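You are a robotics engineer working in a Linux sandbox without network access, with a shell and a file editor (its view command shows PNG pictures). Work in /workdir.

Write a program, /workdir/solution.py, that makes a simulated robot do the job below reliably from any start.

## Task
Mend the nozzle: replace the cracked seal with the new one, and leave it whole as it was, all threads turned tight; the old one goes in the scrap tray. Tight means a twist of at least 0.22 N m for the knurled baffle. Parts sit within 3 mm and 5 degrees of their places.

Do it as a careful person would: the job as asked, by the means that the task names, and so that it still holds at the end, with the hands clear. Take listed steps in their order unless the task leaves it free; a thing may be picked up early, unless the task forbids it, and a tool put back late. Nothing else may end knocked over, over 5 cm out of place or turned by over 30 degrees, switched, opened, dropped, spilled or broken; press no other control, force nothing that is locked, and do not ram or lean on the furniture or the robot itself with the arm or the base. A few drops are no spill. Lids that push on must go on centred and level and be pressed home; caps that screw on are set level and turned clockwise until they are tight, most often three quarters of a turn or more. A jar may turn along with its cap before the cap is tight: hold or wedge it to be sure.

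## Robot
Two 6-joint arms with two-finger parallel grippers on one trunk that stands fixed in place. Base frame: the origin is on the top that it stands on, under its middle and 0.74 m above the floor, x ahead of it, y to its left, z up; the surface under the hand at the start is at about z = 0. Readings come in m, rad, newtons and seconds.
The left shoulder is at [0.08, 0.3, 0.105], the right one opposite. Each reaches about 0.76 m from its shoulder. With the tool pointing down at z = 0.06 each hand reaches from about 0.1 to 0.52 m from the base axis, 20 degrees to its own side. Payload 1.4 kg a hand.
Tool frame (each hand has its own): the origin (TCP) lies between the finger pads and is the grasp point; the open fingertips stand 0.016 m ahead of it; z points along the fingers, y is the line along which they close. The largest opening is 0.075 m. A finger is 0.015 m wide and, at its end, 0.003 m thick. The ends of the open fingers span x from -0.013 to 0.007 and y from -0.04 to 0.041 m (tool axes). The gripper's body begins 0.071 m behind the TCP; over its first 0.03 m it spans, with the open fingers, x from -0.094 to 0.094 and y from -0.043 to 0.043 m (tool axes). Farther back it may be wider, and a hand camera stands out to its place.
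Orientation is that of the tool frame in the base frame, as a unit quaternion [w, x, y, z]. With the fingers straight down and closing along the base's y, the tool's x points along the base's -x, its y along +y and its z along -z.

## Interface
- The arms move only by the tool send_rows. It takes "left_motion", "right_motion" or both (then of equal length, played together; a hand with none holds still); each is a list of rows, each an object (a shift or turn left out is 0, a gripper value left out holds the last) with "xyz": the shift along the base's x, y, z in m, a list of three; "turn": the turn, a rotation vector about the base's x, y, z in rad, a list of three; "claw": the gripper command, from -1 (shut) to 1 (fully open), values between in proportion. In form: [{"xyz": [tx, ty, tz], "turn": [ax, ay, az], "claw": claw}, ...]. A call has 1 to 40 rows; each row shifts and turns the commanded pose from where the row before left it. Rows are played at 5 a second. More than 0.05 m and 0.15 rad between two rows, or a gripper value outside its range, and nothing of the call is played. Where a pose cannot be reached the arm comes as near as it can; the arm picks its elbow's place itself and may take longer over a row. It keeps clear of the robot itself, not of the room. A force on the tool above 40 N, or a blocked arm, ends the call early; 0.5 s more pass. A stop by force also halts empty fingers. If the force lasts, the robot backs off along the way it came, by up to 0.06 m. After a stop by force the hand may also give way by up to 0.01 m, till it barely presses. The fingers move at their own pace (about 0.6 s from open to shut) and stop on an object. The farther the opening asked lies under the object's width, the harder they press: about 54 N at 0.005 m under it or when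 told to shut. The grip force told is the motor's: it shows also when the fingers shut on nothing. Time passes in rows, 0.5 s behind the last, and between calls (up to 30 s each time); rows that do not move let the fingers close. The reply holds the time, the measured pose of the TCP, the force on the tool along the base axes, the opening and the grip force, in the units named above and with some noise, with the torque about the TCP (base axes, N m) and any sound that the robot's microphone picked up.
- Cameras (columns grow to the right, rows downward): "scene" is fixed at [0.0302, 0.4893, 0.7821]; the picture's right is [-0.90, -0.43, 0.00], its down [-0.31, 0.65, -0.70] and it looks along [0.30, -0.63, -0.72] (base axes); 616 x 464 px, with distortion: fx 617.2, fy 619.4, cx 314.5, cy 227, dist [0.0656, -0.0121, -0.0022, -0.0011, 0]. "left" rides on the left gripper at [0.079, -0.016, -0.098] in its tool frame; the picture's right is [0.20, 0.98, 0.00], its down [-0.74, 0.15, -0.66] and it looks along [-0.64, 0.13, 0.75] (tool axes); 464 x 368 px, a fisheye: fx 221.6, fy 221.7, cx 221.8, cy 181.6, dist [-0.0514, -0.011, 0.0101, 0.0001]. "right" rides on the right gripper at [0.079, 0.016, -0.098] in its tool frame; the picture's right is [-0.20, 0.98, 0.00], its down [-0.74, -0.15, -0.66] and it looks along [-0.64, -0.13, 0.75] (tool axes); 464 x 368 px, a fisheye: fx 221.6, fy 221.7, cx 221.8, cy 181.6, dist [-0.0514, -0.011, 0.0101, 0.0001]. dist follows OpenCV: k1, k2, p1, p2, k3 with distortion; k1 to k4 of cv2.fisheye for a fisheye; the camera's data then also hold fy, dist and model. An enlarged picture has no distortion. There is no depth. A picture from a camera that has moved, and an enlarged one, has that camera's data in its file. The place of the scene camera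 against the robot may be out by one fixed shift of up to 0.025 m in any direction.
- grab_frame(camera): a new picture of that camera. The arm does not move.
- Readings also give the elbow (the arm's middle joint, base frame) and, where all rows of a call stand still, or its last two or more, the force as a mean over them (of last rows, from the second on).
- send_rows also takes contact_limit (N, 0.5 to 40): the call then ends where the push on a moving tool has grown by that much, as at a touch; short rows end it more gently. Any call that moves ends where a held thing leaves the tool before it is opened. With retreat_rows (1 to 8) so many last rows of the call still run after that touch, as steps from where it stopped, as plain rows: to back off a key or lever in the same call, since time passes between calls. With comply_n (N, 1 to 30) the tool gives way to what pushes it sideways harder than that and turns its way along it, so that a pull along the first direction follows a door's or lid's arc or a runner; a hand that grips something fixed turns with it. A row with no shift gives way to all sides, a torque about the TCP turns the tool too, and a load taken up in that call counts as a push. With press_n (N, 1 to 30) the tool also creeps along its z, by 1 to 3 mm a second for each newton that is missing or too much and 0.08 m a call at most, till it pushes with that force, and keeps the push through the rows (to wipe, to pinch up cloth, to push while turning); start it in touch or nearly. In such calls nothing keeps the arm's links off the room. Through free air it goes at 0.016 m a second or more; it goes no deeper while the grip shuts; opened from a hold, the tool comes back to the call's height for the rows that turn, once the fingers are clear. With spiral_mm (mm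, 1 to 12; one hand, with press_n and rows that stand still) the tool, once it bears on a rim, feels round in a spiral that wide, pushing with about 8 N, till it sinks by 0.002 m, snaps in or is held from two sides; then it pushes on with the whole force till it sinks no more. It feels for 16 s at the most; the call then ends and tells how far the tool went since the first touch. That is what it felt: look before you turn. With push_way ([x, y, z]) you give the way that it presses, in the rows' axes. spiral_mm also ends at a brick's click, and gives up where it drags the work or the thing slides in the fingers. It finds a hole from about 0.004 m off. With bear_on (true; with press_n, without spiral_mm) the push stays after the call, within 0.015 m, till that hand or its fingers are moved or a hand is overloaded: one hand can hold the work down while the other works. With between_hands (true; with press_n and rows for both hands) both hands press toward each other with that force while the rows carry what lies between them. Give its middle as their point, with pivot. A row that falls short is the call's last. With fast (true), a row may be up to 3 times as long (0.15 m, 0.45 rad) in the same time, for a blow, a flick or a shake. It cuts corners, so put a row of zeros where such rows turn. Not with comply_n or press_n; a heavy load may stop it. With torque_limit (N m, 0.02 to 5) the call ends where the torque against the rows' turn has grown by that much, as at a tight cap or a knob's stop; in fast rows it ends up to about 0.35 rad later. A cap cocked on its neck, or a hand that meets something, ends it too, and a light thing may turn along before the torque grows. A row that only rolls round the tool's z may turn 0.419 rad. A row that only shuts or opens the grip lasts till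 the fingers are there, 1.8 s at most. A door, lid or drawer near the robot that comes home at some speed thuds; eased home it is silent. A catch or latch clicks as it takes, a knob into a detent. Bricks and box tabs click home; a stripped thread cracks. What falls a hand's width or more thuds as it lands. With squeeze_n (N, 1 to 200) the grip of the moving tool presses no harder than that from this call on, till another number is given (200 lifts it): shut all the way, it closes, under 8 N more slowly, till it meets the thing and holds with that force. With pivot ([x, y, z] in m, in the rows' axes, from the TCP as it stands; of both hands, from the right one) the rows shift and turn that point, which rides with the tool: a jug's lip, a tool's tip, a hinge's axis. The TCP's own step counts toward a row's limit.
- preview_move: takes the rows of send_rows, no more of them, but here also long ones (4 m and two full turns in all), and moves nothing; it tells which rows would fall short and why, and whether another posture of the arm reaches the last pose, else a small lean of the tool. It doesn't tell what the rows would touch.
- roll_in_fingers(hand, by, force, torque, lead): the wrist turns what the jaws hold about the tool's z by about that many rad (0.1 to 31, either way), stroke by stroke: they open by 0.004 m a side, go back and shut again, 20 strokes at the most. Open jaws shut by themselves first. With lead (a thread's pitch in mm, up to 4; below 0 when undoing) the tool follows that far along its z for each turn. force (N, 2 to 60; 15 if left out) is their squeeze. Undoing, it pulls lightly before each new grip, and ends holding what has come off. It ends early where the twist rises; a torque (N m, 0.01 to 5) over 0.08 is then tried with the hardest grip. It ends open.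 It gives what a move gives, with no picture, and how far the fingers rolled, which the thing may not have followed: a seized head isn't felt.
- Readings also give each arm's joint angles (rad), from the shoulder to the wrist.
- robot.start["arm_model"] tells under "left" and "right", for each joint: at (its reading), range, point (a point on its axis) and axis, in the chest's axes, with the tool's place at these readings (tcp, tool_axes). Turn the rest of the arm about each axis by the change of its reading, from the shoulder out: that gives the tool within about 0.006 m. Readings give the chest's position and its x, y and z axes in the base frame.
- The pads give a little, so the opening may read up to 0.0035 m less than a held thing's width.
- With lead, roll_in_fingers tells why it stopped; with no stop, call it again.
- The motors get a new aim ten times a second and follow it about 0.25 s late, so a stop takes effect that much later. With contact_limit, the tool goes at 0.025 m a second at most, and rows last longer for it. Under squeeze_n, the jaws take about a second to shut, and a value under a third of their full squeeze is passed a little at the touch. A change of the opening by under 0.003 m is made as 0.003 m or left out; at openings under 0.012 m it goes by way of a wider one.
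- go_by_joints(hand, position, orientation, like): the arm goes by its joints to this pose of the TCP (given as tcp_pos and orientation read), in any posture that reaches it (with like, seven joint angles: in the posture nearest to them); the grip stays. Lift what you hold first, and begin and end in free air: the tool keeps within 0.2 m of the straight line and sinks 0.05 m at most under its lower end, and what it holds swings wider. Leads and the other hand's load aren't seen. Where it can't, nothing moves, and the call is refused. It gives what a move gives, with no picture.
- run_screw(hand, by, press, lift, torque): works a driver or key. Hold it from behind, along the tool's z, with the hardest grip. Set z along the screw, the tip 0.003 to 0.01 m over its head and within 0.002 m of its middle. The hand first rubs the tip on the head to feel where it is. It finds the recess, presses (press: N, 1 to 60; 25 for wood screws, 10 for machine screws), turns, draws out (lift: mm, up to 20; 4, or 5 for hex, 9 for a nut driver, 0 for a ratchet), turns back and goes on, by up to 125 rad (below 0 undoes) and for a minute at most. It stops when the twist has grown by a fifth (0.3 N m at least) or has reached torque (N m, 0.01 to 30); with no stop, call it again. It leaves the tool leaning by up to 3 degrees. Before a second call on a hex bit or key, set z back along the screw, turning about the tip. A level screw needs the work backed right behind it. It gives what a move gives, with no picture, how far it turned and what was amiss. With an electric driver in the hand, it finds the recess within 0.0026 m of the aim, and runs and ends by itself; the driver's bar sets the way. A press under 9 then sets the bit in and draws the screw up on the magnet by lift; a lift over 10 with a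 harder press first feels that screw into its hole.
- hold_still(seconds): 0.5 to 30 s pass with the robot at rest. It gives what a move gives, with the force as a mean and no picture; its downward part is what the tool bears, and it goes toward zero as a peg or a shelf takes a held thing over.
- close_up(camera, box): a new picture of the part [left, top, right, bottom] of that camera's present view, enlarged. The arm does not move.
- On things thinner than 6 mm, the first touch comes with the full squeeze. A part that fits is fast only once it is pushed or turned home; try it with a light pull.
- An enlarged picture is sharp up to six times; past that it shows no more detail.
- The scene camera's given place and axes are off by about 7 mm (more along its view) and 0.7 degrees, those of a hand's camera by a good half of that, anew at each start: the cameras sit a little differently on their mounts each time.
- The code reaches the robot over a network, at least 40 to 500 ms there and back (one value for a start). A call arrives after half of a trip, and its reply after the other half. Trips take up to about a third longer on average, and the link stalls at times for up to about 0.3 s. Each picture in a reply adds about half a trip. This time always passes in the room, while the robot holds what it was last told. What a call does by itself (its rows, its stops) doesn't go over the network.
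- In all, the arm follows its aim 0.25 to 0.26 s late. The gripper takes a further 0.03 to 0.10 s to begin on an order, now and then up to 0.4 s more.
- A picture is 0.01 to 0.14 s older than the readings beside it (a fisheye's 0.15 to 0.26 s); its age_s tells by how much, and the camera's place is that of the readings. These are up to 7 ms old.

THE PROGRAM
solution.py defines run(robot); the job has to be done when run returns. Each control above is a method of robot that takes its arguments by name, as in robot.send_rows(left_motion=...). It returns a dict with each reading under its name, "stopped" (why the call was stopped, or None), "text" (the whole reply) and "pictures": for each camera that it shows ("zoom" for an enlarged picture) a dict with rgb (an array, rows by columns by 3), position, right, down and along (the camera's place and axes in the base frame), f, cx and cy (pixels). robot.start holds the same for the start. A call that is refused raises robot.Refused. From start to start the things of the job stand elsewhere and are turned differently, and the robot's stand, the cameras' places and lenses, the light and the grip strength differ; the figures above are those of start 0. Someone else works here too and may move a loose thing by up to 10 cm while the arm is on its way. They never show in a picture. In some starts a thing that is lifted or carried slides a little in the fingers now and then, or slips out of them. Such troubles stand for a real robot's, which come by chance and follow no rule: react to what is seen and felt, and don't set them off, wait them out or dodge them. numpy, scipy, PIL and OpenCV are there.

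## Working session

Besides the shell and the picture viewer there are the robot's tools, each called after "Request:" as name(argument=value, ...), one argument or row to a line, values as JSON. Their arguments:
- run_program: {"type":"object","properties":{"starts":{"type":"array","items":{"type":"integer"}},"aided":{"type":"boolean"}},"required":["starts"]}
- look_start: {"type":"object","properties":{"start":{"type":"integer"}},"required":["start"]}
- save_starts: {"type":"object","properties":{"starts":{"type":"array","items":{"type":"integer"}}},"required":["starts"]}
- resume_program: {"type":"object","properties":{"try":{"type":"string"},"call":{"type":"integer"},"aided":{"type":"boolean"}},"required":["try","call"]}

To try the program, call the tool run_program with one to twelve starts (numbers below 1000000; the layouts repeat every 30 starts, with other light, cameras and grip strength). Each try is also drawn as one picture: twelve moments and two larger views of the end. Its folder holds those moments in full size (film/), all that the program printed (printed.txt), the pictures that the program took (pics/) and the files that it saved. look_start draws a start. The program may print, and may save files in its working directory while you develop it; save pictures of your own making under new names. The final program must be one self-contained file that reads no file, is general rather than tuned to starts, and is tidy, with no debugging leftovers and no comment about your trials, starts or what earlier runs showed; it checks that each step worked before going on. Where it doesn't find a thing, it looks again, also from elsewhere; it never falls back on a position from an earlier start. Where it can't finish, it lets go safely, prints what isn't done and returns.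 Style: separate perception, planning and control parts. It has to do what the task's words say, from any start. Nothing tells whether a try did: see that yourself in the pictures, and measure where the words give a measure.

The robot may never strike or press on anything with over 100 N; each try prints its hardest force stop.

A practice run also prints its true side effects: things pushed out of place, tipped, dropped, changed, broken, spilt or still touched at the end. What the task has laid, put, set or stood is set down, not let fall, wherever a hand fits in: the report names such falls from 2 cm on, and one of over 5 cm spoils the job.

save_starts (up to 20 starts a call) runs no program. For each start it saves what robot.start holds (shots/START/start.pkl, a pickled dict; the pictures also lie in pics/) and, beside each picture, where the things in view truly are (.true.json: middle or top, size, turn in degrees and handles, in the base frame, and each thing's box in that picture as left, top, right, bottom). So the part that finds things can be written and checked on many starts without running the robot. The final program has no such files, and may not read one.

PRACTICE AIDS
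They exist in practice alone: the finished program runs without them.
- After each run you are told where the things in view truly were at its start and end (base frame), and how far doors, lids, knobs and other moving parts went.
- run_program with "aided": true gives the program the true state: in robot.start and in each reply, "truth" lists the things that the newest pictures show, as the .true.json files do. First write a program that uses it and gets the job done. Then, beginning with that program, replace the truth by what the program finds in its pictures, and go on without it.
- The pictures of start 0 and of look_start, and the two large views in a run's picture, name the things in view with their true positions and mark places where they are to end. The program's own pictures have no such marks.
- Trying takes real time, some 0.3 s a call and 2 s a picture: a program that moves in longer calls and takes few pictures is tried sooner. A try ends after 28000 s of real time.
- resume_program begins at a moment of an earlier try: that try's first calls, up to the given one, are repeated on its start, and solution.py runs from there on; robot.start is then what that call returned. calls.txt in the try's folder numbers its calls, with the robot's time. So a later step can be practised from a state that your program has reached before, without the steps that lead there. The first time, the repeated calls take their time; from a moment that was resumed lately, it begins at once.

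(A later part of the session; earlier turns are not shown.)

```bash
cd /workdir; cat src/j_job.py src/d_search.py
```

```text
# ======================================================================================
# Control, part 3: the job
# ======================================================================================

TRIES = 8
SEATED = 3 * MM
STROKE, MOST_STROKES = 1.9, 12
BINDING, TIGHT = 0.2, 0.5  # N m as the wrist reads them, its own friction of some 0.1 N m included


class Job:
    """Takes the nozzle apart, scraps the cracked seal and builds the nozzle up with the new one."""

    def __init__(self, robot):
        self.arm, self.idle_arm = Arm(robot, "right"), Arm(robot, "left")
        self.reach = self.arm.reach
        self.bench = Bench([self.arm.chain.base, self.idle_arm.chain.base])
        self.planner = Planner(self.reach, self.bench, self.arm.may_go)
        self.eyes = Eyes(self.arm, self.bench, self.planner)
        self.steps = [("make room for the working arm", self.make_room, None),
                      ("find the things", self.eyes.survey, None),
                      ("bring the new seal within easy reach", self.bring_near, NEW_SEAL),
                      *((f"take off the {part.name}", self.put_aside, part) for part in WORN_STACK[:0:-1]),
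                      ("put the cracked seal in the scrap tray", self.scrap, OLD_SEAL),
                      *((f"put on the {part.name}", self.put_on, part) for part in MENDED_STACK),
                      ("turn the baffle tight", self.tighten, BAFFLE),
                      ("see that the cracked seal is still in the tray", self.scrap, OLD_SEAL)]

    def run(self):
        """Work through the steps; one that does not work is begun again from what is seen then."""
        while self.steps:
            name, step, part = self.steps[0]
            for attempt in range(TRIES):
                try:
                    if attempt:
                        self.get_clear(part)
                    step(part) if part else step()
                    break
                except Trouble as trouble:
                    print(f"Trying to {name}: {trouble}.")
            else:
                raise Trouble(f"no way was found to {name}")
            self.steps.pop(0)

    def get_clear(self, part):
        """Raise the hand from the work. A loose part that it does not hold has to be looked for anew."""
        arm = self.arm
        self.bench.places.pop(part, None)
        if arm.load and arm.load in self.bench.stack or part and not arm.load:
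            arm.open(part.opening)
        arm.rise(max(LOOKING_HEIGHT - arm.tool[2, 3], 0.002))

    def withdraw(self):
        """Set down what is still held, and draw the hand back from the work."""
        arm = self.arm
        self.get_clear(arm.load)
        if arm.load:
            self.set_down(arm.load, self.planner.parking)
        arm.travel(self.reach.leaned(hand_at(polar(self.reach.base, 0.2, 0, 0.19), 0)))

    # ---- the steps

    def make_room(self):
        """Draw the idle hand in close to its shoulder, and swing it round to the side."""
        arm = self.idle_arm
        places = [(0.17, bearing) for bearing in np.linspace(0, 1.6, 9)] + [(0.22, 1.6)]
        path = [hand_at(polar(arm.chain.base, radius, bearing, 0.14), bearing) for radius, bearing in places]
        try:
            arm.follow(path, stride=0.02)
        except Trouble as trouble:
            print(f"The idle arm stays where it has got to: {trouble}.")

    def bring_near(self, part):
        if not self.arm.load:
            self.eyes.locate(part)
        if self.arm.load or tilt_of(self.planner.grasp(part, self.bench.places[part]) @ FINGERS_DOWN) > 4 * DEG:
            self.put_aside(part)

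    def put_aside(self, part):
        self.take(part)
        self.set_down(part, self.planner.parking)

    def scrap(self, part):
        arm, bench = self.arm, self.bench
        if not arm.load:
            self.eyes.visit(TRAY)
            if part in bench.places:
                self.eyes.see(part, bench.places[part])
            self.eyes.locate(part)
        if not bench.in_tray(part):
            self.take(part)
            self.eyes.visit(TRAY)
            self.set_down(part, self.planner.scrapping)
            if not (self.eyes.see(TRAY, bench.places[TRAY]) and bench.in_tray(part)):
                raise Trouble(f"the {part.name} is not in the tray")

    def put_on(self, part):
        if not self.arm.load:
            self.eyes.locate(part)
        if part not in self.bench.stack or not self.is_seated(part, part.thread):
            self.take(part)
            if tilt_of(FINGERS_DOWN @ self.arm.held) > 7 * DEG:
                self.put_aside(part)
                self.take(part)
            if tilt_of(FINGERS_DOWN @ self.arm.held) > 16 * DEG:
                raise Trouble(f"the {part.name} sits askew in the fingers")
            self.slide_on(part)
            if not self.is_seated(part, part.thread):
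                raise Trouble(f"the {part.name} is not on its seat")

    def tighten(self, part):
        """Screw the baffle down stroke by stroke till it binds, and then turn it tight."""
        arm = self.arm
        self.put_on(part)
        nozzle, foot = self.reach_for(part)
        for _ in range(MOST_STROKES):
            self.grip_for_stroke(part, nozzle, foot, STROKE)
            free = arm.follow(self.stroke(part, nozzle, foot, STROKE, -STROKE), torque_limit=BINDING)
            turned = STROKE - wrap(yaw_of_hand(arm.tool) - self.reach.bearing(nozzle))
            foot = max(foot - PITCH * turned / (2 * np.pi), part.seat)
            arm.open(part.opening)
            if (not free or foot == part.seat) and self.nip_up(part, nozzle, foot):
                break
        else:
            raise Trouble(f"the {part.name} does not go tight")
        if not self.is_seated(part):
            self.put_aside(part)
            raise Trouble(f"the {part.name} went tight above its seat")

    def nip_up(self, part, nozzle, foot):
        """Turn the baffle on in small steps. Tells whether the twist twice in a row was enough."""
        arm, twists = self.arm, [0.0]
        self.grip_for_stroke(part, nozzle, foot, 0.4, squeeze=45)
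        while len(twists) < 20 and min(twists[-2:]) < TIGHT and (len(twists) < 8 or max(twists) > 1.5 * BINDING):
            arm.follow([arm.tool @ pose(rot(Z * 0.04))])
            twists.append(arm.torque[2])
        arm.open(part.opening)
        return min(twists[-2:]) >= TIGHT

    # ---- work at the nozzle

    def look_at_stem(self, part):
        """The nozzle's place and how high the part's foot stands on it, or None if it is not there."""
        nozzle, place = self.eyes.on_stem(part)
        if place is None:
            self.bench.stack.remove(part)
            raise Trouble(f"the {part.name} is not on the stem")
        return nozzle, (inv(nozzle) @ place)[2, 3]

    def is_seated(self, part, unscrewed=0.0):
        _, foot = self.look_at_stem(part)
        return foot < part.seat + unscrewed + SEATED

    def reach_for(self, part):
        """Bring the open fingers down round the uppermost part on the stem."""
        arm = self.arm
        arm.open(part.opening)
        nozzle, foot = self.look_at_stem(part)
        foot = max(foot, part.seat)
        arm.approach(self.reach.leaned(grasp_on(part, self.planner.on_axis(nozzle, foot + part.height + 0.004))))
        nozzle = self.eyes.see_nozzle()
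        if arm.lower(grasp_on(part, self.planner.on_axis(nozzle, foot))) > 4 * MM:
            raise Trouble(f"the fingers do not get round the {part.name}")
        return nozzle, foot

    def take_off(self, part):
        arm = self.arm
        nozzle, foot = self.reach_for(part)
        if part.thread:
            self.unscrew(part, nozzle, foot)
        else:
            arm.settle(grasp_on(part, self.planner.on_axis(nozzle, foot)))
            arm.grip(part, self.planner.on_axis(nozzle, foot))
        self.bench.stack.remove(part)
        arm.rise(STUD_TOP + 0.008 - (arm.tool @ arm.held)[2, 3])

    def stroke(self, part, nozzle, foot, first, last):
        """The hand's poses as it turns the baffle from one roll to another and follows the thread."""
        return [grasp_on(part, self.planner.on_axis(nozzle, foot + PITCH * (roll - first) / (2 * np.pi)), roll)
                for roll in np.linspace(first, last, 3)[1:]]

    def grip_for_stroke(self, part, nozzle, foot, roll, squeeze=None):
        arm, place = self.arm, self.planner.on_axis(nozzle, foot)
        arm.follow([grasp_on(part, place), grasp_on(part, place, roll)], swing=0.3, fast=True)
        arm.settle(grasp_on(part, place, roll))
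        arm.grip(part, place @ upright((0, 0, 0), roll), squeeze)

    def unscrew(self, part, nozzle, foot):
        """Turn the baffle back stroke by stroke, till it follows a light pull."""
        arm = self.arm
        for _ in range(MOST_STROKES):
            self.grip_for_stroke(part, nozzle, foot, -STROKE)
            path = self.stroke(part, nozzle, foot, -STROKE, STROKE)
            arm.follow(path)
            foot = min(foot + PITCH * STROKE / np.pi, part.seat + part.thread)
            if foot > part.seat + 0.8 * part.thread:
                before = arm.tool[2, 3]
                arm.follow([shift(z=0.006) @ arm.tool], stride=0.002, contact_limit=10)
                if arm.tool[2, 3] - before > 3 * MM:
                    return
                arm.follow(path[-1:])
            arm.open(part.opening)
        raise Trouble(f"the {part.name} does not come off")

    def over_stem(self, nozzle, foot):
        """The tool's pose that has the held part on the stem's axis, turned as it was if that can be."""
        place = self.planner.on_axis(nozzle, foot)
        roll = yaw_of_hand(inv(self.arm.held))
        return self.reach.leaned(place @ upright((0, 0, 0), -roll if abs(roll) > 65 * DEG else 0) @ inv(self.arm.held))

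    def slide_on(self, part):
        """Thread the held part on to the stem, lower it to its seat and let go."""
        arm = self.arm
        mouth = STUD_TOP if part.thread else STEM_TOP
        arm.travel(self.over_stem(self.bench.nozzle, STUD_TOP + 0.008))
        nozzle = self.eyes.see_nozzle()
        arm.settle(self.over_stem(nozzle, mouth + 0.005))
        nozzle = self.eyes.see_nozzle()
        arm.settle(self.over_stem(nozzle, mouth + 0.003))
        bottom = part.seat + part.thread
        for foot, force in ((max(mouth - 0.01, bottom), 12), (bottom, 12 if part.thread else 18)):
            short = arm.lower(self.over_stem(nozzle, foot - 1.5 * MM), force)
            if short > 1.5 * MM + SEATED:
                raise Trouble(f"the {part.name} catches on the stem")
        arm.open(part.opening)
        self.bench.stack.append(part)
        arm.rise(LOOKING_HEIGHT - arm.tool[2, 3])

    # ---- work on the table

    def take(self, part):
        """Get a part into the fingers, from wherever it is, and measure how it sits there."""
        if not self.arm.load:
            self.eyes.locate(part)
            self.take_off(part) if part in self.bench.stack else self.pick_up(part)
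        self.eyes.see_load()

    def pick_up(self, part):
        arm, places = self.arm, self.bench.places
        arm.open(part.opening)
        grip = inv(places[part]) @ self.planner.grasp(part, places[part])
        for move, height in ((arm.travel, 0.07), (arm.approach, part.height + 0.008)):
            move(self.reach.leaned(shift(z=height) @ places[part] @ grip))
            if not self.eyes.see(part, places[part]):
                raise Trouble(f"the {part.name} is no longer where it was")
        grasp = places[part] @ grip
        arm.settle(self.reach.leaned(shift(z=part.height + 0.003) @ grasp), within=1.5 * MM)
        if arm.lower(grasp) > 5 * MM:
            raise Trouble(f"the fingers do not get round the {part.name}")
        arm.settle(grasp, within=1 * MM)
        arm.grip(part, places.pop(part))
        arm.rise(0.04)

    def rest(self, part, goal):
        """Lower the held part till it rests where this pose of the tool puts it. Returns its pose."""
        arm = self.arm
        arm.travel(self.reach.leaned(shift(z=0.05) @ goal))
        arm.approach(self.reach.leaned(shift(z=0.03) @ goal))
        if arm.lower(shift(z=-4 * MM) @ goal) > 0.02:
            self.bench.barred.append(part.middle(goal @ arm.held))
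            raise Trouble(f"something is in the way of the {part.name}")
        return arm.tool @ arm.held

    def regrip(self, part, goal):
        """Stand the held part on its rim and take it anew from nearer its top. The fingers stay round it
        meanwhile, so that it cannot roll away."""
        arm, planned = self.arm, goal @ self.arm.held
        try:
            grasp = self.planner.grasp(part, planned, [yaw_of_hand(inv(arm.held))])
        except Trouble:
            self.bench.barred.append(part.middle(planned))
            raise
        place = self.rest(part, goal)
        grasp = shift(*(part.middle(place) - part.middle(planned))) @ grasp
        arm.open(2 * part.radius + 0.012)
        arm.follow([shift(z=4 * MM) @ grasp], swing=0.1)
        arm.settle(grasp, within=2 * MM)
        arm.grip(part, place)
        arm.rise(0.04)
        self.eyes.see_load()

    def set_down(self, part, plan):
        """Set the held part down as this method of the planner chooses, let go and see where it stands."""
        arm = self.arm
        for _ in range(TRIES):
            goal = plan(part, arm.held)
            if abs((goal @ arm.held)[2, 2]) > 0.5:
                break
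            self.regrip(part, goal)
        else:
            raise Trouble(f"the {part.name} cannot be turned upright")
        place = self.rest(part, goal)
        arm.open(part.opening)
        arm.rise(0.05)
        guess = part.resting(levelled(place), np.r_[part.middle(place)[:2], part.lowest(place) + 1.5 * MM])
        if not self.eyes.see(part, guess, 0.012 + 0.012 * np.sin(tilt_of(place))):
            raise Trouble(f"the {part.name} is not where it was set down")


def run(robot):
    job = Job(robot)
    try:
        job.run()
        print("The nozzle is mended.")
    except Trouble as trouble:
        print(f"Stopped: {trouble}. Not done: {'; '.join(name for name, _, _ in job.steps)}.")
    try:
        job.withdraw()
    except Trouble as trouble:
        print(f"The hand could not be drawn back: {trouble}.")
# ======================================================================================
# Perception, part 3: where on the table something might be
# ======================================================================================

CELL = 0.003
TABLE = np.mgrid[-0.12:0.72:CELL, -0.72:0.45:CELL, 0:1][..., 0].transpose(1, 2, 0)


def balanced(view):
    """Hue, saturation and value, with the picture's greys made neutral."""
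    colours = view.smooth[::3, ::3].reshape(-1, 3)
    greys = colours[(colours.min(1) > 15) & (colours.min(1) > 0.6 * colours.max(1))]
    grey = np.median(greys, 0) if len(greys) else np.full(3, view.level, np.float32)
    return np.moveaxis(cv2.cvtColor(view.smooth / grey, cv2.COLOR_RGB2HSV), -1, 0)


def tinted(hue, width, saturation):
    def likeness(view):
        h, s, v = balanced(view)
        off = (h - hue + 180) % 360 - 180
        return np.exp(-(off / width) ** 2) * np.clip(4 * s / saturation - 2, 0, 1) * (v > 0.15)
    return likeness


def brass(view):
    """Its own tint, or the pale yellow that it burns out to where it mirrors a lamp."""
    h, s, _ = balanced(view)
    return np.maximum(tinted(39, 7, 0.65)(view), (view.smooth[..., 0] > 235) & (abs(h - 62) < 28) & (s > 0.05))


def black(view):
    _, s, v = balanced(view)
    return np.clip((0.65 - v) / 0.2, 0, 1) * (s < 0.35)


def rough(view):
    """High where there are edges, low on the bare table."""
    grey = np.log(cv2.GaussianBlur(view.smooth.max(-1), (0, 0), 0.8) + view.level / 4)
    slope = np.hypot(cv2.Sobel(grey, -1, 1, 0), cv2.Sobel(grey, -1, 0, 1)) / 8
    return np.clip((slope - 0.015) / 0.03, 0, 1)


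def from_above(view, picture, height):
    """A picture's values on the TABLE grid lifted to this height, and where they are known."""
    points = apply(inv(view.pose), TABLE + Z * height)
    uv = view.pixels(points).astype(np.float32)
    seen = view.shows(uv) & (points[..., 2] > 0.55 * np.linalg.norm(points, axis=-1))
    return cv2.remap(picture.astype(np.float32), uv[..., 0], uv[..., 1], cv2.INTER_LINEAR) * seen, seen


def disc_mean(values, inner, outer):
    reach = int(outer / CELL) + 1
    distance = np.hypot(*np.mgrid[-reach:reach + 1, -reach:reach + 1]) * CELL
    kernel = ((distance >= inner) & (distance <= outer)).astype(np.float32)
    return cv2.filter2D(values, -1, kernel / kernel.sum())


def likely_places(view, thing, weight, count=3):
    """Middles of patches that have the size and looks of a thing, the likeliest first."""
    radius = thing.radius
    values, _ = from_above(view, thing.likeness(view), thing.level)
    merit = disc_mean(values, 0, radius) - disc_mean(values, radius + 0.008, radius + 0.025)
    merit = np.where(merit > 0.12, merit, 0) * weight
    places = []
    while len(places) < count and merit.max() > 0:
        places.append(TABLE[np.unravel_index(merit.argmax(), merit.shape)])
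        merit[np.linalg.norm(TABLE - places[-1], axis=-1) < 1.5 * radius] = 0
    return places


def paper(view):
    return np.clip((balanced(view)[2] - 1.1) / 0.2, 0, 1)


def find_board(views, width, lean, near):
    """The middle of the foot of a white board that leans away from the robot not far from this point
    (x points away), and how plainly its foot and sides show. A grid of places is tried, then a finer one."""
    foot, side = np.linspace(-0.45, 0.45, 14) * width, np.linspace(0.03, 0.22, 6)
    rim = np.array([(0, y, 0, 0, 0, 1) for y in foot]
                   + [(0, s * width / 2, z, 0, -s, 0) for s in (-1, 1) for z in side])
    pictures = [paper(view) for view in views]
    best, span, swing = upright(near), 0.36, 75 * DEG
    for step in (0.015, 0.003):
        cells = best[:3, 3] + np.mgrid[-span:span:step, -span:span:step, 0:1].reshape(3, -1).T * [1, 1, 0]
        found = []
        for yaw in heading(best[:3, 0]) + np.arange(-swing, swing, step / 0.2):
            merit, board = 0, pose(rot(Z * yaw) @ rot(Y * lean))
            pairs = np.stack([apply(board, rim[:, :3] + way * step * rim[:, 3:]) for way in (1, -1)], 1)
            for view, picture in zip(views, pictures):
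                uv = view.pixels(apply(inv(view.pose), cells[:, None, None] + pairs))
                seen = view.shows(uv).all(-1)
                u, v = np.moveaxis((uv * seen[..., None, None]).round().astype(int), -1, 0)
                merit = merit + picture[v, u].sum(1) @ [1, -1]
            found.append((merit.max(), upright(cells[merit.argmax()], yaw)))
        strength, best = max(found, key=lambda entry: entry[0])
        span, swing = 1.5 * step, 1.5 * step / 0.2
    return best, strength / len(rim)
```

```bash
cd /workdir; cat src/g_plan.py src/h_arm.py; cat tmp/aw2.py tmp/ed.py
```

```text
# ======================================================================================
# Planning, part 2: what stands where, and where the hand and the parts can go
# ======================================================================================

ROOM = 0.012
LEANS = np.arange(-180, 180, 5) * DEG
STRONGEST_LEAN = 52 * DEG
TURNS = np.arange(-180, 180, 15) * DEG
WIDEST_ROLL = 106 * DEG


def signed_gap(beyond):
    return np.linalg.norm(np.maximum(beyond, 0), axis=-1) + np.minimum(beyond.max(-1), 0)


def box_gap(points, place, low, high):
    local = apply(inv(place), points)
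    return signed_gap(np.maximum(np.array(low) - local, local - high))


def post_gap(points, place, radius, top):
    local = apply(inv(place), points)
    from_axis = np.hypot(local[..., 0], local[..., 1])
    return signed_gap(np.stack([from_axis - radius, abs(local[..., 2] - top / 2) - top / 2], -1))


def tray_gap(points, place):
    """Distance to the tray's walls."""
    local = apply(inv(place), points)
    from_wall = abs(signed_gap(abs(local[..., :2]) - TRAY_SIZE[:2] / 2 + TRAY_TAPER)) - TRAY_TAPER
    return signed_gap(np.stack([from_wall, local[..., 2] - TRAY_SIZE[2]], -1))


def hand_points(opening):
    """Points on the outside of the fingers, the gripper's body, its camera and the wrist, in the tool frame."""
    finger = np.array([(7, 36, -57), (7, 8, -12), (7, 3, 16), (-6, 3, 16), (-40, 10, -23), (-95, 25, -50),
                       (-95, 0, -50), (-40, 0, -23), (-6, 0, 16), (7, 0, 16)]) * MM
    body = np.array([(20, 45, -71), (-94, 45, -71), (-94, -45, -71), (20, -45, -71), (20, 16, -110), (88, 16, -92),
                     (88, 30, -92), (102, 30, -108), (102, 2, -108), (88, 2, -92)]) * MM
    lines = [beside(finger, opening, -1), beside(finger, opening, 1), body]
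    points = [np.linspace(a, b, int(np.linalg.norm(b - a) / 0.012) + 2)
              for line in lines for a, b in zip(line, line[1:])]
    wrist = [polar((0, 0), radius, turn, z)
             for radius, z in ((0.035, -0.13), (0.08, -0.18), (0.07, -0.27)) for turn in TURNS[::3]]
    return np.vstack(points + wrist)


class Bench:
    """What is known of the table: the nozzle and the parts on its stem, the places of the loose things,
    and spots where something unseen was in the way."""

    def __init__(self, shoulders):
        self.shoulders = [shift(*point[:2]) for point in shoulders]
        self.nozzle, self.leaflet = None, None
        self.stack = list(WORN_STACK)
        self.places = {}
        self.barred = []

    def board(self):
        return self.leaflet @ pose(rot(Y * LEAFLET_LEAN))

    def gap_to_robot(self, points):
        right, left = self.shoulders
        gaps = [box_gap(points, place, (-0.04, -0.105, -1), (0.04, 0.105, 0.01)) for place in (right, left)]
        return np.min(gaps + [post_gap(points, place, 0.06, 1) for place in (right, left, np.eye(4))], 0)

    def gap_to_leaflet(self, points):
        if self.leaflet is None:
            return np.full(points.shape[:-1], np.inf)
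        half = LEAFLET_WIDTH / 2 + 0.015
        return box_gap(points, self.board(), (-0.003, -half, 0), (0.2, half, LEAFLET_LENGTH))

    def gap_to_nozzle(self, points):
        boxes = [((-0.07, -0.05, -1), (0.07, 0.05, 0.006)), ((0, -0.012, -1), (0.113, 0.012, 0.033)),
                 ((-0.065, -0.038, -1), (-0.055, 0.038, 0.022)),
                 ((-0.06, -0.038, -1), (0, -0.028, 0.028)), ((-0.06, 0.028, -1), (0, 0.038, 0.028))]
        posts = [(0.027, 0.036), (0.015, STEM_TOP), (0.004, STUD_TOP)]
        posts += [(part.radius, part.seat + part.height) for part in self.stack]
        return np.min([box_gap(points, self.nozzle, *box) for box in boxes]
                      + [post_gap(points, self.nozzle, *post) for post in posts], 0)

    def gap(self, points, but=None):
        """The distance from each point to the nearest thing, the table aside."""
        gaps = [self.gap_to_robot(points), self.gap_to_leaflet(points)]
        if self.nozzle is not None:
            gaps.append(self.gap_to_nozzle(points))
        for thing, place in self.places.items():
            if thing is not but:
                gaps.append(tray_gap(points, place) if thing is TRAY else
                            post_gap(points, place, thing.radius, thing.height))
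        return np.min(gaps, 0)

    def chances(self, thing):
        """How well each cell of the table might hold a lost thing: a part may also have fallen on the plate."""
        free = self.gap(TABLE + Z * 0.005) > 0.3 * thing.radius
        on_plate = (apply(inv(self.nozzle), TABLE)[..., :2] ** 2).sum(-1)
        return np.where(free, 1.0, 0.4 * (thing is not TRAY) * (on_plate > 0.035 ** 2) * (on_plate < 0.12 ** 2))

    def in_tray(self, part):
        if part not in self.places:
            return False
        place = inv(self.places[TRAY]) @ self.places[part]
        within = np.all(abs(part.middle(place)[:2]) < TRAY_SIZE[:2] / 2 - 0.01)
        return within and part.lowest(place) < TRAY_FLOOR + 0.008

    def depth_on_table(self, points):
        """How far each point lies inside the ring of things that are known to stand on the table."""
        feet = [corners(place, 0.036, 0.1, 0, 0) for place in self.shoulders] + [corners(self.nozzle, 0.07, 0.05, 0, 0)]
        feet += [corners(place, 0.06, 0.045, 0, 0) if thing is TRAY else place[None, :3, 3]
                 for thing, place in self.places.items()]
        if self.leaflet is not None:
            feet.append(corners(self.leaflet, 0, LEAFLET_WIDTH / 2 - 0.03, 0, 0))
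        sides = ConvexHull(np.vstack(feet)[:, :2]).equations
        return -(points[..., :2] @ sides[:, :2].T + sides[:, 2]).max(-1)


def grasp_on(part, place, turn=0.0, lean=0.0):
    """The tool's pose on a part, turned about the part's axis and leaned about the line that the fingers
    close along. The fingertips reach past the part's waist, but stay above what it rests on."""
    tips = place @ hand_at(Z * part.waist, turn, lean) @ shift(0.001, 0, 0.01)
    too_low = part.lowest(place) + 2 * MM - (tips[2, 3] - 0.007 * abs(tips[2, 0]))
    return shift(z=max(too_low, 0)) @ tips @ inv(FINGERTIPS)


class Planner:
    """Chooses the hand's poses for looking, taking and setting down. may_go tells whether the robot
    would let the arm go to a pose."""

    def __init__(self, reach, bench, may_go):
        self.reach, self.bench, self.may_go = reach, bench, may_go

    def roll(self, T):
        return abs(wrap(yaw_of_hand(T) - self.reach.bearing(T)))

    def on_axis(self, nozzle, height):
        """A place on the stem's axis that faces away from the shoulder."""
        return nozzle @ upright(Z * height, self.reach.bearing(nozzle) - heading(nozzle[:3, 0]))

    def cheapest(self, options, part, floor):
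        """Of these (cost, tool pose) pairs, the best pose in reach; want of room adds to the cost."""
        hand, asked = hand_points(part.opening), 0
        body, way_down = hand[:, 2] < -0.02, Z * np.array([0, 0.02, 0.05, 0.09])[:, None, None]
        queue = sorted((cost, False, k, T) for k, (cost, T) in enumerate(options))
        while queue and asked < 60:
            cost, measured, k, T = heapq.heappop(queue)
            if not measured:
                points = apply(T, hand)
                if self.roll(T) < WIDEST_ROLL and points[body, 2].min() > floor + 3 * MM:
                    room = self.bench.gap(points + way_down, but=part).min()
                    if room > -3 * MM:
                        heapq.heappush(queue, (cost + 200 * max(ROOM - room, 0), True, k, T))
            elif self.reach.allows(T) and self.reach.allows(shift(z=0.015) @ T):
                asked += 1
                if self.may_go(T):
                    return T
        raise Trouble(f"there is no room for the hand with the {part.name}")

    def grasp(self, part, place, turns=TURNS):
        """How to take a loose part: from its top as nearly as can be, and as the hand held it before."""
        options, steepest = [], STRONGEST_LEAN if abs(place[2, 2]) > 0.5 else 32 * DEG
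        for turn, lean in itertools.product(turns, LEANS):
            T = grasp_on(part, place, turn, lean)
            tilt = tilt_of(T @ FINGERS_DOWN)
            if tilt < steepest and abs(T[2, 1]) < 0.17:
                options.append((8 * abs(lean) + tilt + 0.3 * self.roll(T) + 0.4 * abs(turn) * (place[2, 2] > 0.99), T))
        return self.cheapest(options, part, min(part.lowest(place), 0.008))

    def laying(self, part, held, spots):
        """The tool's pose that rests the held part on one of these (cost, spot): on its foot if the hand can
        lean so far, else squarely on its rim, else on its top. It may come down on a face edge first."""
        options, square = [], wrap(lean_on(held) + np.arange(4) * np.pi / 2)
        for lean in (lean for lean in [*square, *LEANS] if abs(lean) < STRONGEST_LEAN):
            place = part.resting(hand_at(np.zeros(3), 0, lean) @ held, np.zeros(3))
            quarters = round(tilt_of(place) / (np.pi / 2))
            askew = abs(tilt_of(place) - quarters * np.pi / 2)
            quarters %= 2 if part is OLD_SEAL else 3
            if askew < (6 if quarters == 1 else 45) * DEG:
                for yaw, (cost, spot) in itertools.product(TURNS[::2], spots):
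                    roll = abs(wrap(yaw - heading(spot - self.reach.base)))
                    if roll < WIDEST_ROLL:
                        goal = upright(spot, yaw) @ place @ inv(held)
                        options.append((cost + 8 * quarters + 6 * askew + 0.4 * roll, goal))
        return self.cheapest(options, part, spots[0][1][2])

    def parking(self, part, held):
        """The tool's pose that stands the held part on a free spot of the table: near the nozzle, and
        well away from the robot's body and the table's edges."""
        bench, base = self.bench, self.reach.base
        spots = TABLE[::4, ::4].reshape(-1, 3)
        distance = np.linalg.norm((spots - base)[:, :2], axis=1)
        spots = spots[(distance > 0.17) & (distance < 0.42)]
        gap = bench.gap(spots + Z * 0.005) - part.radius
        if TRAY in bench.places:
            gap = np.minimum(gap, box_gap(spots, bench.places[TRAY], -TRAY_SIZE / 2, TRAY_SIZE / 2) - part.radius)
        for spot in bench.barred:
            gap = np.minimum(gap, np.linalg.norm((spots - spot)[:, :2], axis=1) - 0.05 - part.radius)
        depth = bench.depth_on_table(spots) - part.radius
        cost = (3 * np.linalg.norm(spots - bench.nozzle[:3, 3], axis=1)
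                + 5 * np.maximum(0.2 - bench.gap_to_robot(spots), 0)
                + 60 * np.maximum(0.04 - gap, 0) + 60 * np.maximum(0.025 - depth, 0))
        usable = [i for i in np.argsort(cost) if gap[i] > 0.012 and depth[i] > 0]
        if not usable:
            raise Trouble(f"there is no free spot for the {part.name}")
        return self.laying(part, held, [(cost[i], spots[i]) for i in usable[:40] + usable[40:400:8]])

    def scrapping(self, part, held):
        """The tool's pose that lays the held part in the tray."""
        tray = self.bench.places[TRAY]
        return self.laying(part, held, [(10 * abs(x), apply(tray, (x, 0, TRAY_FLOOR))) for x in (-0.02, 0, 0.02)])

    def has_room(self, T):
        return self.bench.gap(apply(T, hand_points(FULL_OPENING))).min() > ROOM and self.may_go(T)

    def lookout(self, place):
        """A pose from which the camera sees a place: over it, or where there is no room, back from it or aside."""
        bearing, farthest = self.reach.bearing(place), np.clip(self.reach.distance(place) - 0.02, 0.17, 0.5)
        ways = itertools.product(np.arange(0, farthest - 0.15, 0.02), (0, 0.2, 0.4, 0.6))
        for back, aside in sorted(ways, key=lambda way: way[0] + 0.3 * way[1]):
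            over = polar(self.reach.base, farthest - back, bearing - aside * np.sign(bearing), TRAVEL_HEIGHT)
            T = self.reach.leaned(hand_at(over, bearing))
            if self.has_room(T):
                break
        return T


# ======================================================================================
# Control, part 1: the arm with its camera
# ======================================================================================

class Arm:
    """Moves and pictures in true (calibrated) poses. While it holds a part, load is that part and
    held its place in the tool frame."""

    STILL = np.zeros(6)

    def __init__(self, robot, side):
        self.robot, self.side = robot, side
        self.chain = Chain(robot.start, side)
        self.load, self.held = None, None
        self.note(robot.start)
        self.fisheye = View(robot.start["pictures"][side])
        self.calibration = Calibration(self.chain, self.q, inv(self.read) @ self.fisheye.pose)
        self.reach = Reach(self.calibration)

    def note(self, reply):
        w, x, y, z = reply[self.side + "_orientation"]
        self.read = pose(Rotation.from_quat([x, y, z, w]).as_matrix(), reply[self.side + "_tcp_pos"])
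        self.q = np.array(reply[self.side + "_joint angles"])[self.chain.used]
        self.opening = reply[self.side + "_finger_gap"]
        self.torque = np.array(reply[self.side + "_torque"])
        self.refused = "out of reach" in reply["text"]
        self.stopped = bool(reply["stopped"]) or self.refused
        if self.load and not self.grips(self.load):
            part, self.load = self.load, None
            raise Trouble(f"the {part.name} is not between the fingers")

    def call(self, control, **arguments):
        try:
            return getattr(self.robot, control)(**arguments)
        except self.robot.Refused as refusal:
            raise Trouble(f"the robot refused a call ({refusal})") from refusal

    def grips(self, part):
        return -6 * MM < self.opening - 2 * part.radius < 3 * MM

    @property
    def tool(self):
        return self.calibration.tool(self.read, self.q)

    @property
    def camera(self):
        return self.tool @ self.calibration.mount()

    def motion(self, steps, **more):
        rows = [{"xyz": [float(v) for v in step[:3]], "turn": [float(v) for v in step[3:]], **more} for step in steps]
        return {self.side + "_motion": rows}

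    def steps_through(self, path, stride, swing):
        """The shifts and turns, in the readings' terms, that lead through these poses."""
        steps, here, last = [], self.tool, self.read
        for goal in path:
            d = gap_between(here, goal)
            n = int(np.ceil(max(np.linalg.norm(d[:3]) / stride, np.linalg.norm(d[3:]) / swing) - 1e-6))
            for k in range(1, n + 1):
                q = self.calibration.joints_for(blend(here, goal, k / n))
                if q is None:
                    q = self.calibration.joints_for(self.reach.leaned(blend(here, goal, k / n)))
                steps.append(gap_between(last, self.chain.tool_at(q)))
                last = self.chain.tool_at(q)
            here = goal
        return steps

    def route(self, goal):
        return self.reach.route(self.tool, goal, direct=self.load is not None)

    def may_go(self, goal):
        """Whether the way to a pose keeps clear of the robot's body and its other arm."""
        try:
            steps = self.steps_through(self.route(goal)[::-3][::-1], 0.3, 1.0)
        except Trouble:
            return False
        return "fall short" not in self.call("preview_move", **self.motion(steps or [self.STILL]))["text"]

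    def follow(self, path, stride=0.03, swing=0.13, fast=False, **limits):
        """Go through these poses in straight lines. Tells whether no limit stopped the arm."""
        steps = self.steps_through(path, stride, swing) + [self.STILL]
        for first in range(0, len(steps), 40):
            self.note(self.call("send_rows", **self.motion(steps[first:first + 40]), fast=fast, **limits))
            if self.refused or self.stopped and not limits:
                raise Trouble("the arm was stopped on its way")
            if self.stopped:
                return False
        return True

    def travel(self, goal):
        self.follow(self.route(goal), stride=0.025 if self.load else 0.04)

    def approach(self, goal):
        self.follow([goal], stride=0.015)

    def settle(self, goal, within=1.2 * MM):
        """Go to a pose and work off what friction leaves over."""
        for _ in range(4):
            miss = gap_between(self.tool, goal)
            size = np.linalg.norm(miss[:5] * [1, 1, 0.5, 0.04, 0.04])
            if size < within:
                break
            self.follow([goal if size > 3 * MM else blend(self.tool, goal, 0.7)], stride=0.01)

    def lower(self, goal, force=12):
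        """Go down to a pose, or till something bars the way, and then bear on that only lightly.
        Tells by how much it fell short."""
        beyond = 0.0
        for _ in range(8):
            before = self.tool[2, 3]
            free = self.follow([goal], stride=0.005, contact_limit=force)
            short = self.tool[2, 3] - goal[2, 3]
            beyond = beyond + short if free else 0.0
            if short < 2.5 * MM or before - self.tool[2, 3] < MM:
                break
        if beyond > 4 * MM:
            self.follow([shift(z=beyond - 3 * MM) @ self.tool], stride=0.005)
        return short

    def rise(self, height):
        """Go straight up by this much; at the end of its reach, the hand leans."""
        levels = np.linspace(0, height, int(height / 0.015) + 2)[1:]
        self.follow([self.reach.leaned(shift(z=z) @ self.tool) for z in levels], stride=0.008)

    def open(self, width):
        self.load = None
        self.note(self.call("send_rows", **self.motion([self.STILL], claw=min(2 * width / FULL_OPENING - 1, 1))))

    def grip(self, part, place, squeeze=None):
        """Shut the fingers on a part that lies at this place."""
        shut = self.motion([self.STILL] * 3, claw=-1)
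        for _ in range(3):
            self.note(self.call("send_rows", **shut, squeeze_n=squeeze or part.squeeze))
            if self.opening < 2 * part.radius + MM:
                break
        if not self.grips(part):
            self.open(part.opening)
            raise Trouble(f"the fingers did not get hold of the {part.name}")
        self.load, self.held = part, inv(self.tool) @ place
        self.held[1, 3] -= part.middle(self.held)[1]

    def look(self, points=None, fingers=False):
        """A picture from the hand: the whole view, or enlarged to these points of the base frame.
        The fingers are blanked out unless they are asked for."""
        if points is None:
            picture = self.call("grab_frame", camera=self.side)["pictures"][self.side]
        else:
            uv = self.fisheye.pixels(apply(inv(self.camera), points))
            size = np.array([self.fisheye.width, self.fisheye.height])
            middle = np.clip((uv.min(0) + uv.max(0)) / 2, 60, size - 60)
            half = np.clip(np.ptp(uv, axis=0).max() / 2 + 6, 40, 125)
            box = [int(v) for v in (*np.maximum(middle - half, 0), *np.minimum(middle + half, size))]
            picture = self.call("close_up", camera=self.side, box=box)["pictures"]["zoom"]
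        view = View(picture)
        self.read = view.pose @ inv(self.calibration.given_mount)
        view.pose = self.camera
        for side in () if fingers else (-1, 1):
            view.block(apply(self.tool, beside(np.vstack([FINGER, FINGER_ROOT]), self.opening, side)))
        return view


exec(open('/workdir/dev/lib.py').read())
N=int(sys.argv[1])
def attitudes(*tilts):
    return [pose(rot(Z * yaw) @ rot(Y * tilt * DEG)) for tilt in tilts for yaw in np.arange(N if tilt % 180 else 1) * 2*np.pi / N]
parts={p.name:p for p in WORN_STACK+[NEW_SEAL]}; res={}; t0=time.time(); n=0
for d in sorted(glob.glob('/workdir/runs/03[68]_*/log.pkl')):
    L=pickle.load(open(d,'rb')); cnt={}
    for l in L:
        if not l['tag'].startswith('see_any') or not l['fits']: continue
        f=l['fits'][0]; part=parts[f['name']]; t=l['truth'].get(part.name)
        if not t: continue
        c=np.array(t['centre']); w=load_view(L[l['n']-1]); v=load_view(l)
        m=part.middle(f['place']); true=np.hypot(*(m-c)[:2])<0.035
        if true and t['tilt'] in (0,180): continue
        key=(part.name,true,t['tilt']); cnt[key]=cnt.get(key,0)+1
        if cnt[key]>3: continue
        p=likely_places(w,part,np.linalg.norm(TABLE-m*[1,1,0],axis=-1)<0.03,1)
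        if not p: continue
        noz=[x for k in L[:l['n']] for x in k['fits'] if x['name']=='nozzle'][-1]['place']
        g=(part.resting(a,p[0]) for a in attitudes(*RESTING_TILTS))
        F=fit_any_way_up(v,part,g,0.022,[(nozzle_shape([]),noz)]); n+=1
        ok=F.evidence>(10 if lies_flat(F.place) else 25) and F.score>SURE
        print(d[14:26],l['n'],part.name,'true' if true else 'NONE',t['tilt'],'|',f"{f['score']:.2f} ->",f"{F.score:.2f} ev {F.evidence:.0f} facing {facing(F):.2f} tilt {tilt_of(F.place)/DEG:.0f} err {np.linalg.norm(part.middle(F.place)-c)*1000:.0f}",'OK' if ok else '-')
print((time.time()-t0)/n)
def sub(f,a,b):
    f='/workdir/src/'+f if not f.startswith('dev/') else '/workdir/'+f
    s=open(f).read(); assert s.count(a)==1,(f,a[:60],s.count(a)); open(f,'w').write(s.replace(a,b))
def between(f,a,b,new):
    """replace from the start of a up to (not including) b"""
    f='/workdir/src/'+f if not f.startswith('dev/') else '/workdir/'+f
    s=open(f).read(); assert s.count(a)==1,(f,a[:60],s.count(a)); i=s.index(a); j=s.index(b,i+1) if b else len(s)
    open(f,'w').write(s[:i]+new+s[j:])
```

```bash
cd /workdir; cat dev/lib.py dev/wrap.py dev/t7.py tmp/p.py; ls runs | tail -40; df -h /workdir | tail -1
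```

```text
import sys,glob,json,pickle,time,numpy as np,cv2
exec(''.join(open(f).read() for f in sorted(glob.glob('/workdir/src/*.py'))))
np.set_printoptions(precision=3,suppress=True,linewidth=200)
def load_view(l):
    pic=dict(l['pic'])
    if pic['rgb'].ndim<3: pic['rgb']=cv2.imdecode(pic['rgb'],1)
    v=View(pic)
    if 'cam' in l: v.pose=l['cam']
    if l.get('blocked') is not None: v.blocked=np.unpackbits(l['blocked'])[:v.height*v.width].reshape(v.height,v.width)
    return v
def overlay(v,fits,text='',s=1.4):
    im=cv2.resize(v.rgb[:,:,::-1],None,fx=s,fy=s,interpolation=cv2.INTER_CUBIC)
    for f in fits:
        uv,sh,su=(f.uv,f.shown,f.support) if not isinstance(f,dict) else (f['uv'],f['shown'],f['support'])
        for p,a,b in zip(uv,sh,su):
            if a: cv2.circle(im,tuple(int(round(((c+.5)*s-.5)*16)) for c in p),20,(0,255,0) if b>0.3 else (255,0,255),-1,cv2.LINE_AA,4)
    cv2.putText(im,text,(5,20),0,0.6,(255,255,0),2); return im
def montage(ims,cols,name='/workdir/tmp/a.png'):
    h=max(i.shape[0] for i in ims); w=max(i.shape[1] for i in ims); out=[]
    for i in ims:
        c=np.zeros((h,w,3),np.uint8); c[:i.shape[0],:i.shape[1]]=i; out.append(c)
    while len(out)%cols: out.append(out[0]*0)
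    cv2.imwrite(name,np.vstack([np.hstack(out[k:k+cols]) for k in range(0,len(out),cols)]))


# ---------------------------------------------------------------- development only
import pickle, time, traceback, sys
np.set_printoptions(precision=2,suppress=True,linewidth=200)
FITS=[]; LOG=open('dev.txt','w'); TRUTH={}; CLOCK=[0,0]; JOB=[]; LIMIT=[2500]
def note(*a):
    LOG.write(f"[{CLOCK[0]:3d} {CLOCK[1]:6.1f}] "+' '.join(str(x) for x in a)+'\n'); LOG.flush()
def dump(): pickle.dump(FITS,open('log.pkl','wb'))
def extra(r): return [l for l in r['text'].split('\n') if l and not l.startswith(('left_','right_','chest','time_s','right joints','left joints','truth'))]
def show(a,tag='',ref=None):
    T=a.tool; p=T[:3,3] if ref is None else T[:3,3]-ref
    note(f"{tag:10s} p{(p*1000).round(1)} tilt{(T[:2,2]/DEG).round(1)} yaw {yaw_of_hand(T)/DEG:.1f} f{a.force} tq{a.torque} gap {a.opening*1000:.1f} gf {a.reply[a.side+'_grasp_force']}",*[e[:400] for e in extra(a.reply)])
def true_of(name):
    t=TRUTH.get(name)
    return t and f"true{(np.array([*t['centre'][:2],t['foot_top_z'][0]])*1000).round()} yaw {t['yaw']} tilt {t['tilt']}"
def brief(T): return f"{(T[:3,3]*1000).round(1)} tilt{(T[:2,2]/DEG).round(1)} yaw {heading(T[:3,0])/DEG:.0f}"
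class Spy:
    def __init__(s,r): s.r=r; s.start=r.start; s.Refused=r.Refused
    def __getattr__(s,k):
        f=getattr(s.r,k)
        def g(**kw):
            if CLOCK[1]>LIMIT[0]: raise RuntimeError('dev time limit')
            r=f(**kw); CLOCK[0]+=1; CLOCK[1]=r.get('time_s',CLOCK[1])
            if k in('grab_frame','close_up'):
                TRUTH.update({t['name']:t for t in r.get('truth') or [] if 'centre' in t})
            elif k=='preview_move':
                if 'fall short' in r['text']: note('   preview',r['text'][28:90])
            elif extra(r) and not r['stopped']: note('   text',[e[:160] for e in extra(r)])
            elif r['stopped']: note('   stop',k,{a:b for a,b in kw.items() if 'motion' not in a},[e[:60] for e in extra(r)],'z',r['right_tcp_pos'][2],'f',r['right_force'],'gap',r['right_finger_gap'])
            return r
        return g
def spy(cls,name,after):
    f=getattr(cls,name)
    def g(self,*a,**k):
        r=f(self,*a,**k); after(self,r,*a,**k); return r
    setattr(cls,name,g)
def announce(cls,name):
    f=getattr(cls,name)
    def g(self,*a,**k):
        note('==',name,*[x.name for x in a if isinstance(x,Thing)])
        try: return f(self,*a,**k)
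        except Trouble as e:
            if not hasattr(e,'said'): note('!!',name,e,'gap',JOB[0].arm.opening); e.said=1
            raise
    setattr(cls,name,g)
def on_look(a,v,*x,**k):
    v.entry=dict(tag=sys._getframe(2).f_code.co_name+'/'+sys._getframe(3).f_code.co_name,call=CLOCK[0],pic={**v.lens,'rgb':cv2.imencode('.png',v.rgb)[1]},blocked=np.packbits(v.blocked),cam=v.pose,tool=a.tool,gap=a.opening,read=a.read,q=a.q,held=a.held if a.load else None,load=a.load and a.load.name,fits=[],truth=dict(TRUTH),n=len(FITS))
    FITS.append(v.entry)
spy(Arm,'look',on_look)
_note=Arm.note
def anote(a,r): a.reply=r; a.force=np.array(r[a.side+'_force']); _note(a,r)
Arm.note=anote
_init=Fit.__init__
def init(self,view,shape,*a,**k): _init(self,view,shape,*a,**k); self.view=view; self.shape=shape
Fit.__init__=init
def record(b):
    if b is not None and hasattr(b.view,'entry'):
        name=next((t.name for t in WORN_STACK+[NEW_SEAL,TRAY] if t.shape is b.shape),'nozzle' if b.shape.lathes else 'fingers')
        pts,_,_,_,b.shown=b.shape.outline(inv(b.in_camera)[:3,3]); b.uv=b.view.pixels(apply(b.in_camera,pts))
        b.view.entry['fits'].append(dict(uv=b.uv,shown=b.shown,support=b.support,place=b.place,score=b.score,name=name))
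        note(f"   fit #{b.view.entry['n']} {name} {b.score:.2f}",brief(b.place),f'T{tilt_of(b.place)/DEG:.0f}',true_of(name) or '')
    return b
_best=best_of
def best_of(fits,enough=1.0):
    b=_best(fits,enough)
    return b if sys._getframe(2).f_code.co_name in('<genexpr>','fit_any_way_up') else record(b)
_any=fit_any_way_up
def fit_any_way_up(*a,**k): return record(_any(*a,**k))
for n in ('put_aside','scrap','put_on','tighten','take_off','pick_up','set_down','regrip','slide_on','get_clear','unscrew','withdraw'): announce(Job,n)
for n in ('find',): announce(Eyes,n)
_cheap=Planner.cheapest
def cheap(self,options,part,floor):
    t=time.process_time(); T=_cheap(self,options,part,floor); t=time.process_time()-t
    if t>1.5 or tilt_of(T@FINGERS_DOWN)>.3: note(f'   plan {len(options)} cpu {t:.1f}',brief(T@FINGERS_DOWN))
    return T
Planner.cheapest=cheap
spy(Arm,'grip',lambda a,r,*x,**k:show(a,'grip'))
spy(Arm,'lower',lambda a,r,*x,**k:show(a,f'short {r*1000:.1f}'))
spy(Eyes,'see_load',lambda e,r,*x:note('   held',brief(FINGERS_DOWN@e.arm.held)))
spy(Eyes,'survey',lambda e,r:note('   dq',e.calibration.state[:6]/DEG,'nozzle',brief(e.bench.nozzle),true_of('flow ring'),'leaflet',e.bench.leaflet is not None and brief(e.bench.leaflet),true_of('leaflet')))
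_jinit=Job.__init__
def jinit(self,r): _jinit(self,r); JOB.append(self)
Job.__init__=jinit
_run=run
def after_job(job): pass
def run(robot):
    t=time.process_time()
    try: _run(Spy(robot)); after_job(JOB[0])
    except Exception: print(traceback.format_exc()[-900:])
    finally: dump(); print(f'calls {CLOCK[0]} pics {len(FITS)} sim {CLOCK[1]:.0f} cpu {time.process_time()-t:.0f}')
def _nip(j,r,*a): note('   nip',r,j.arm.torque)
spy(Job,'nip_up',_nip)
_follow=Arm.follow
def _f(a,path,*x,**k):
    r=_follow(a,path,*x,**k)
    if JOB and JOB[0].steps and JOB[0].steps[0][0].startswith('turn') and a.load: show(a,'turn',JOB[0].bench.nozzle[:3,3])
    return r
Arm.follow=_f
# drop injection: open the fingers part way through some carries
LIMIT[0]=2500
def _inject():
    follow=Arm.follow; state=dict(rng=None,seen=set())
    def g(arm,path,stride=0.03,swing=0.13,fast=False,**limits):
        if state['rng'] is None: state['rng']=np.random.default_rng(int(abs(arm.q.sum())*1e6)+SEED)
        rng=state['rng']
        if arm.load and stride==0.025:
            key=(arm.load.name,JOB[0].steps[0][0] if JOB[0].steps else '')
            if key not in state['seen']:
                state['seen'].add(key)
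                if rng.random()<RATE:
                    steps=arm.steps_through(path,stride,swing); high=0; z=arm.read[2,3]
                    for high,s in enumerate(steps):
                        z+=s[2]
                        if z>.15: break
                    k=min(high+int(rng.integers(1,5)),len(steps))
                    rows=arm.motion(steps[:k+1]+[arm.STILL]*5); r=rows['right_motion']
                    ax=unit(np.r_[rng.normal(size=2),0])
                    for row in r[max(k-2,0):k+1]: row['turn']=list(np.array(row['turn'])*.3+ax*.2)
                    for row in r[k:]: row['claw']=1
                    arm.robot.send_rows(**rows,fast=True); note('>>>> dropped',key)
                    arm.note(arm.robot.send_rows(**arm.motion([arm.STILL]*5,claw=-1)))
        return follow(arm,path,stride,swing,fast,**limits)
    Arm.follow=g
_inject()
RATE=0.55; SEED=2
034_start111
034_start112
035_start102
035_start103
036_start113
036_start114
036_start115
036_start116
036_start117
036_start118
036_start119
036_start120
036_start121
036_start122
036_start123
036_start125
037_start120
038_start126
038_start127
038_start128
038_start129
038_start130
038_start131
038_start132
038_start133
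038_start135
038_start136
038_start137
038_start138
039_start139
039_start140
039_start141
039_start142
039_start143
039_start145
039_start146
039_start147
039_start148
039_start149
039_start150
/dev/vda        252G  7.6G   74G  10% /
```

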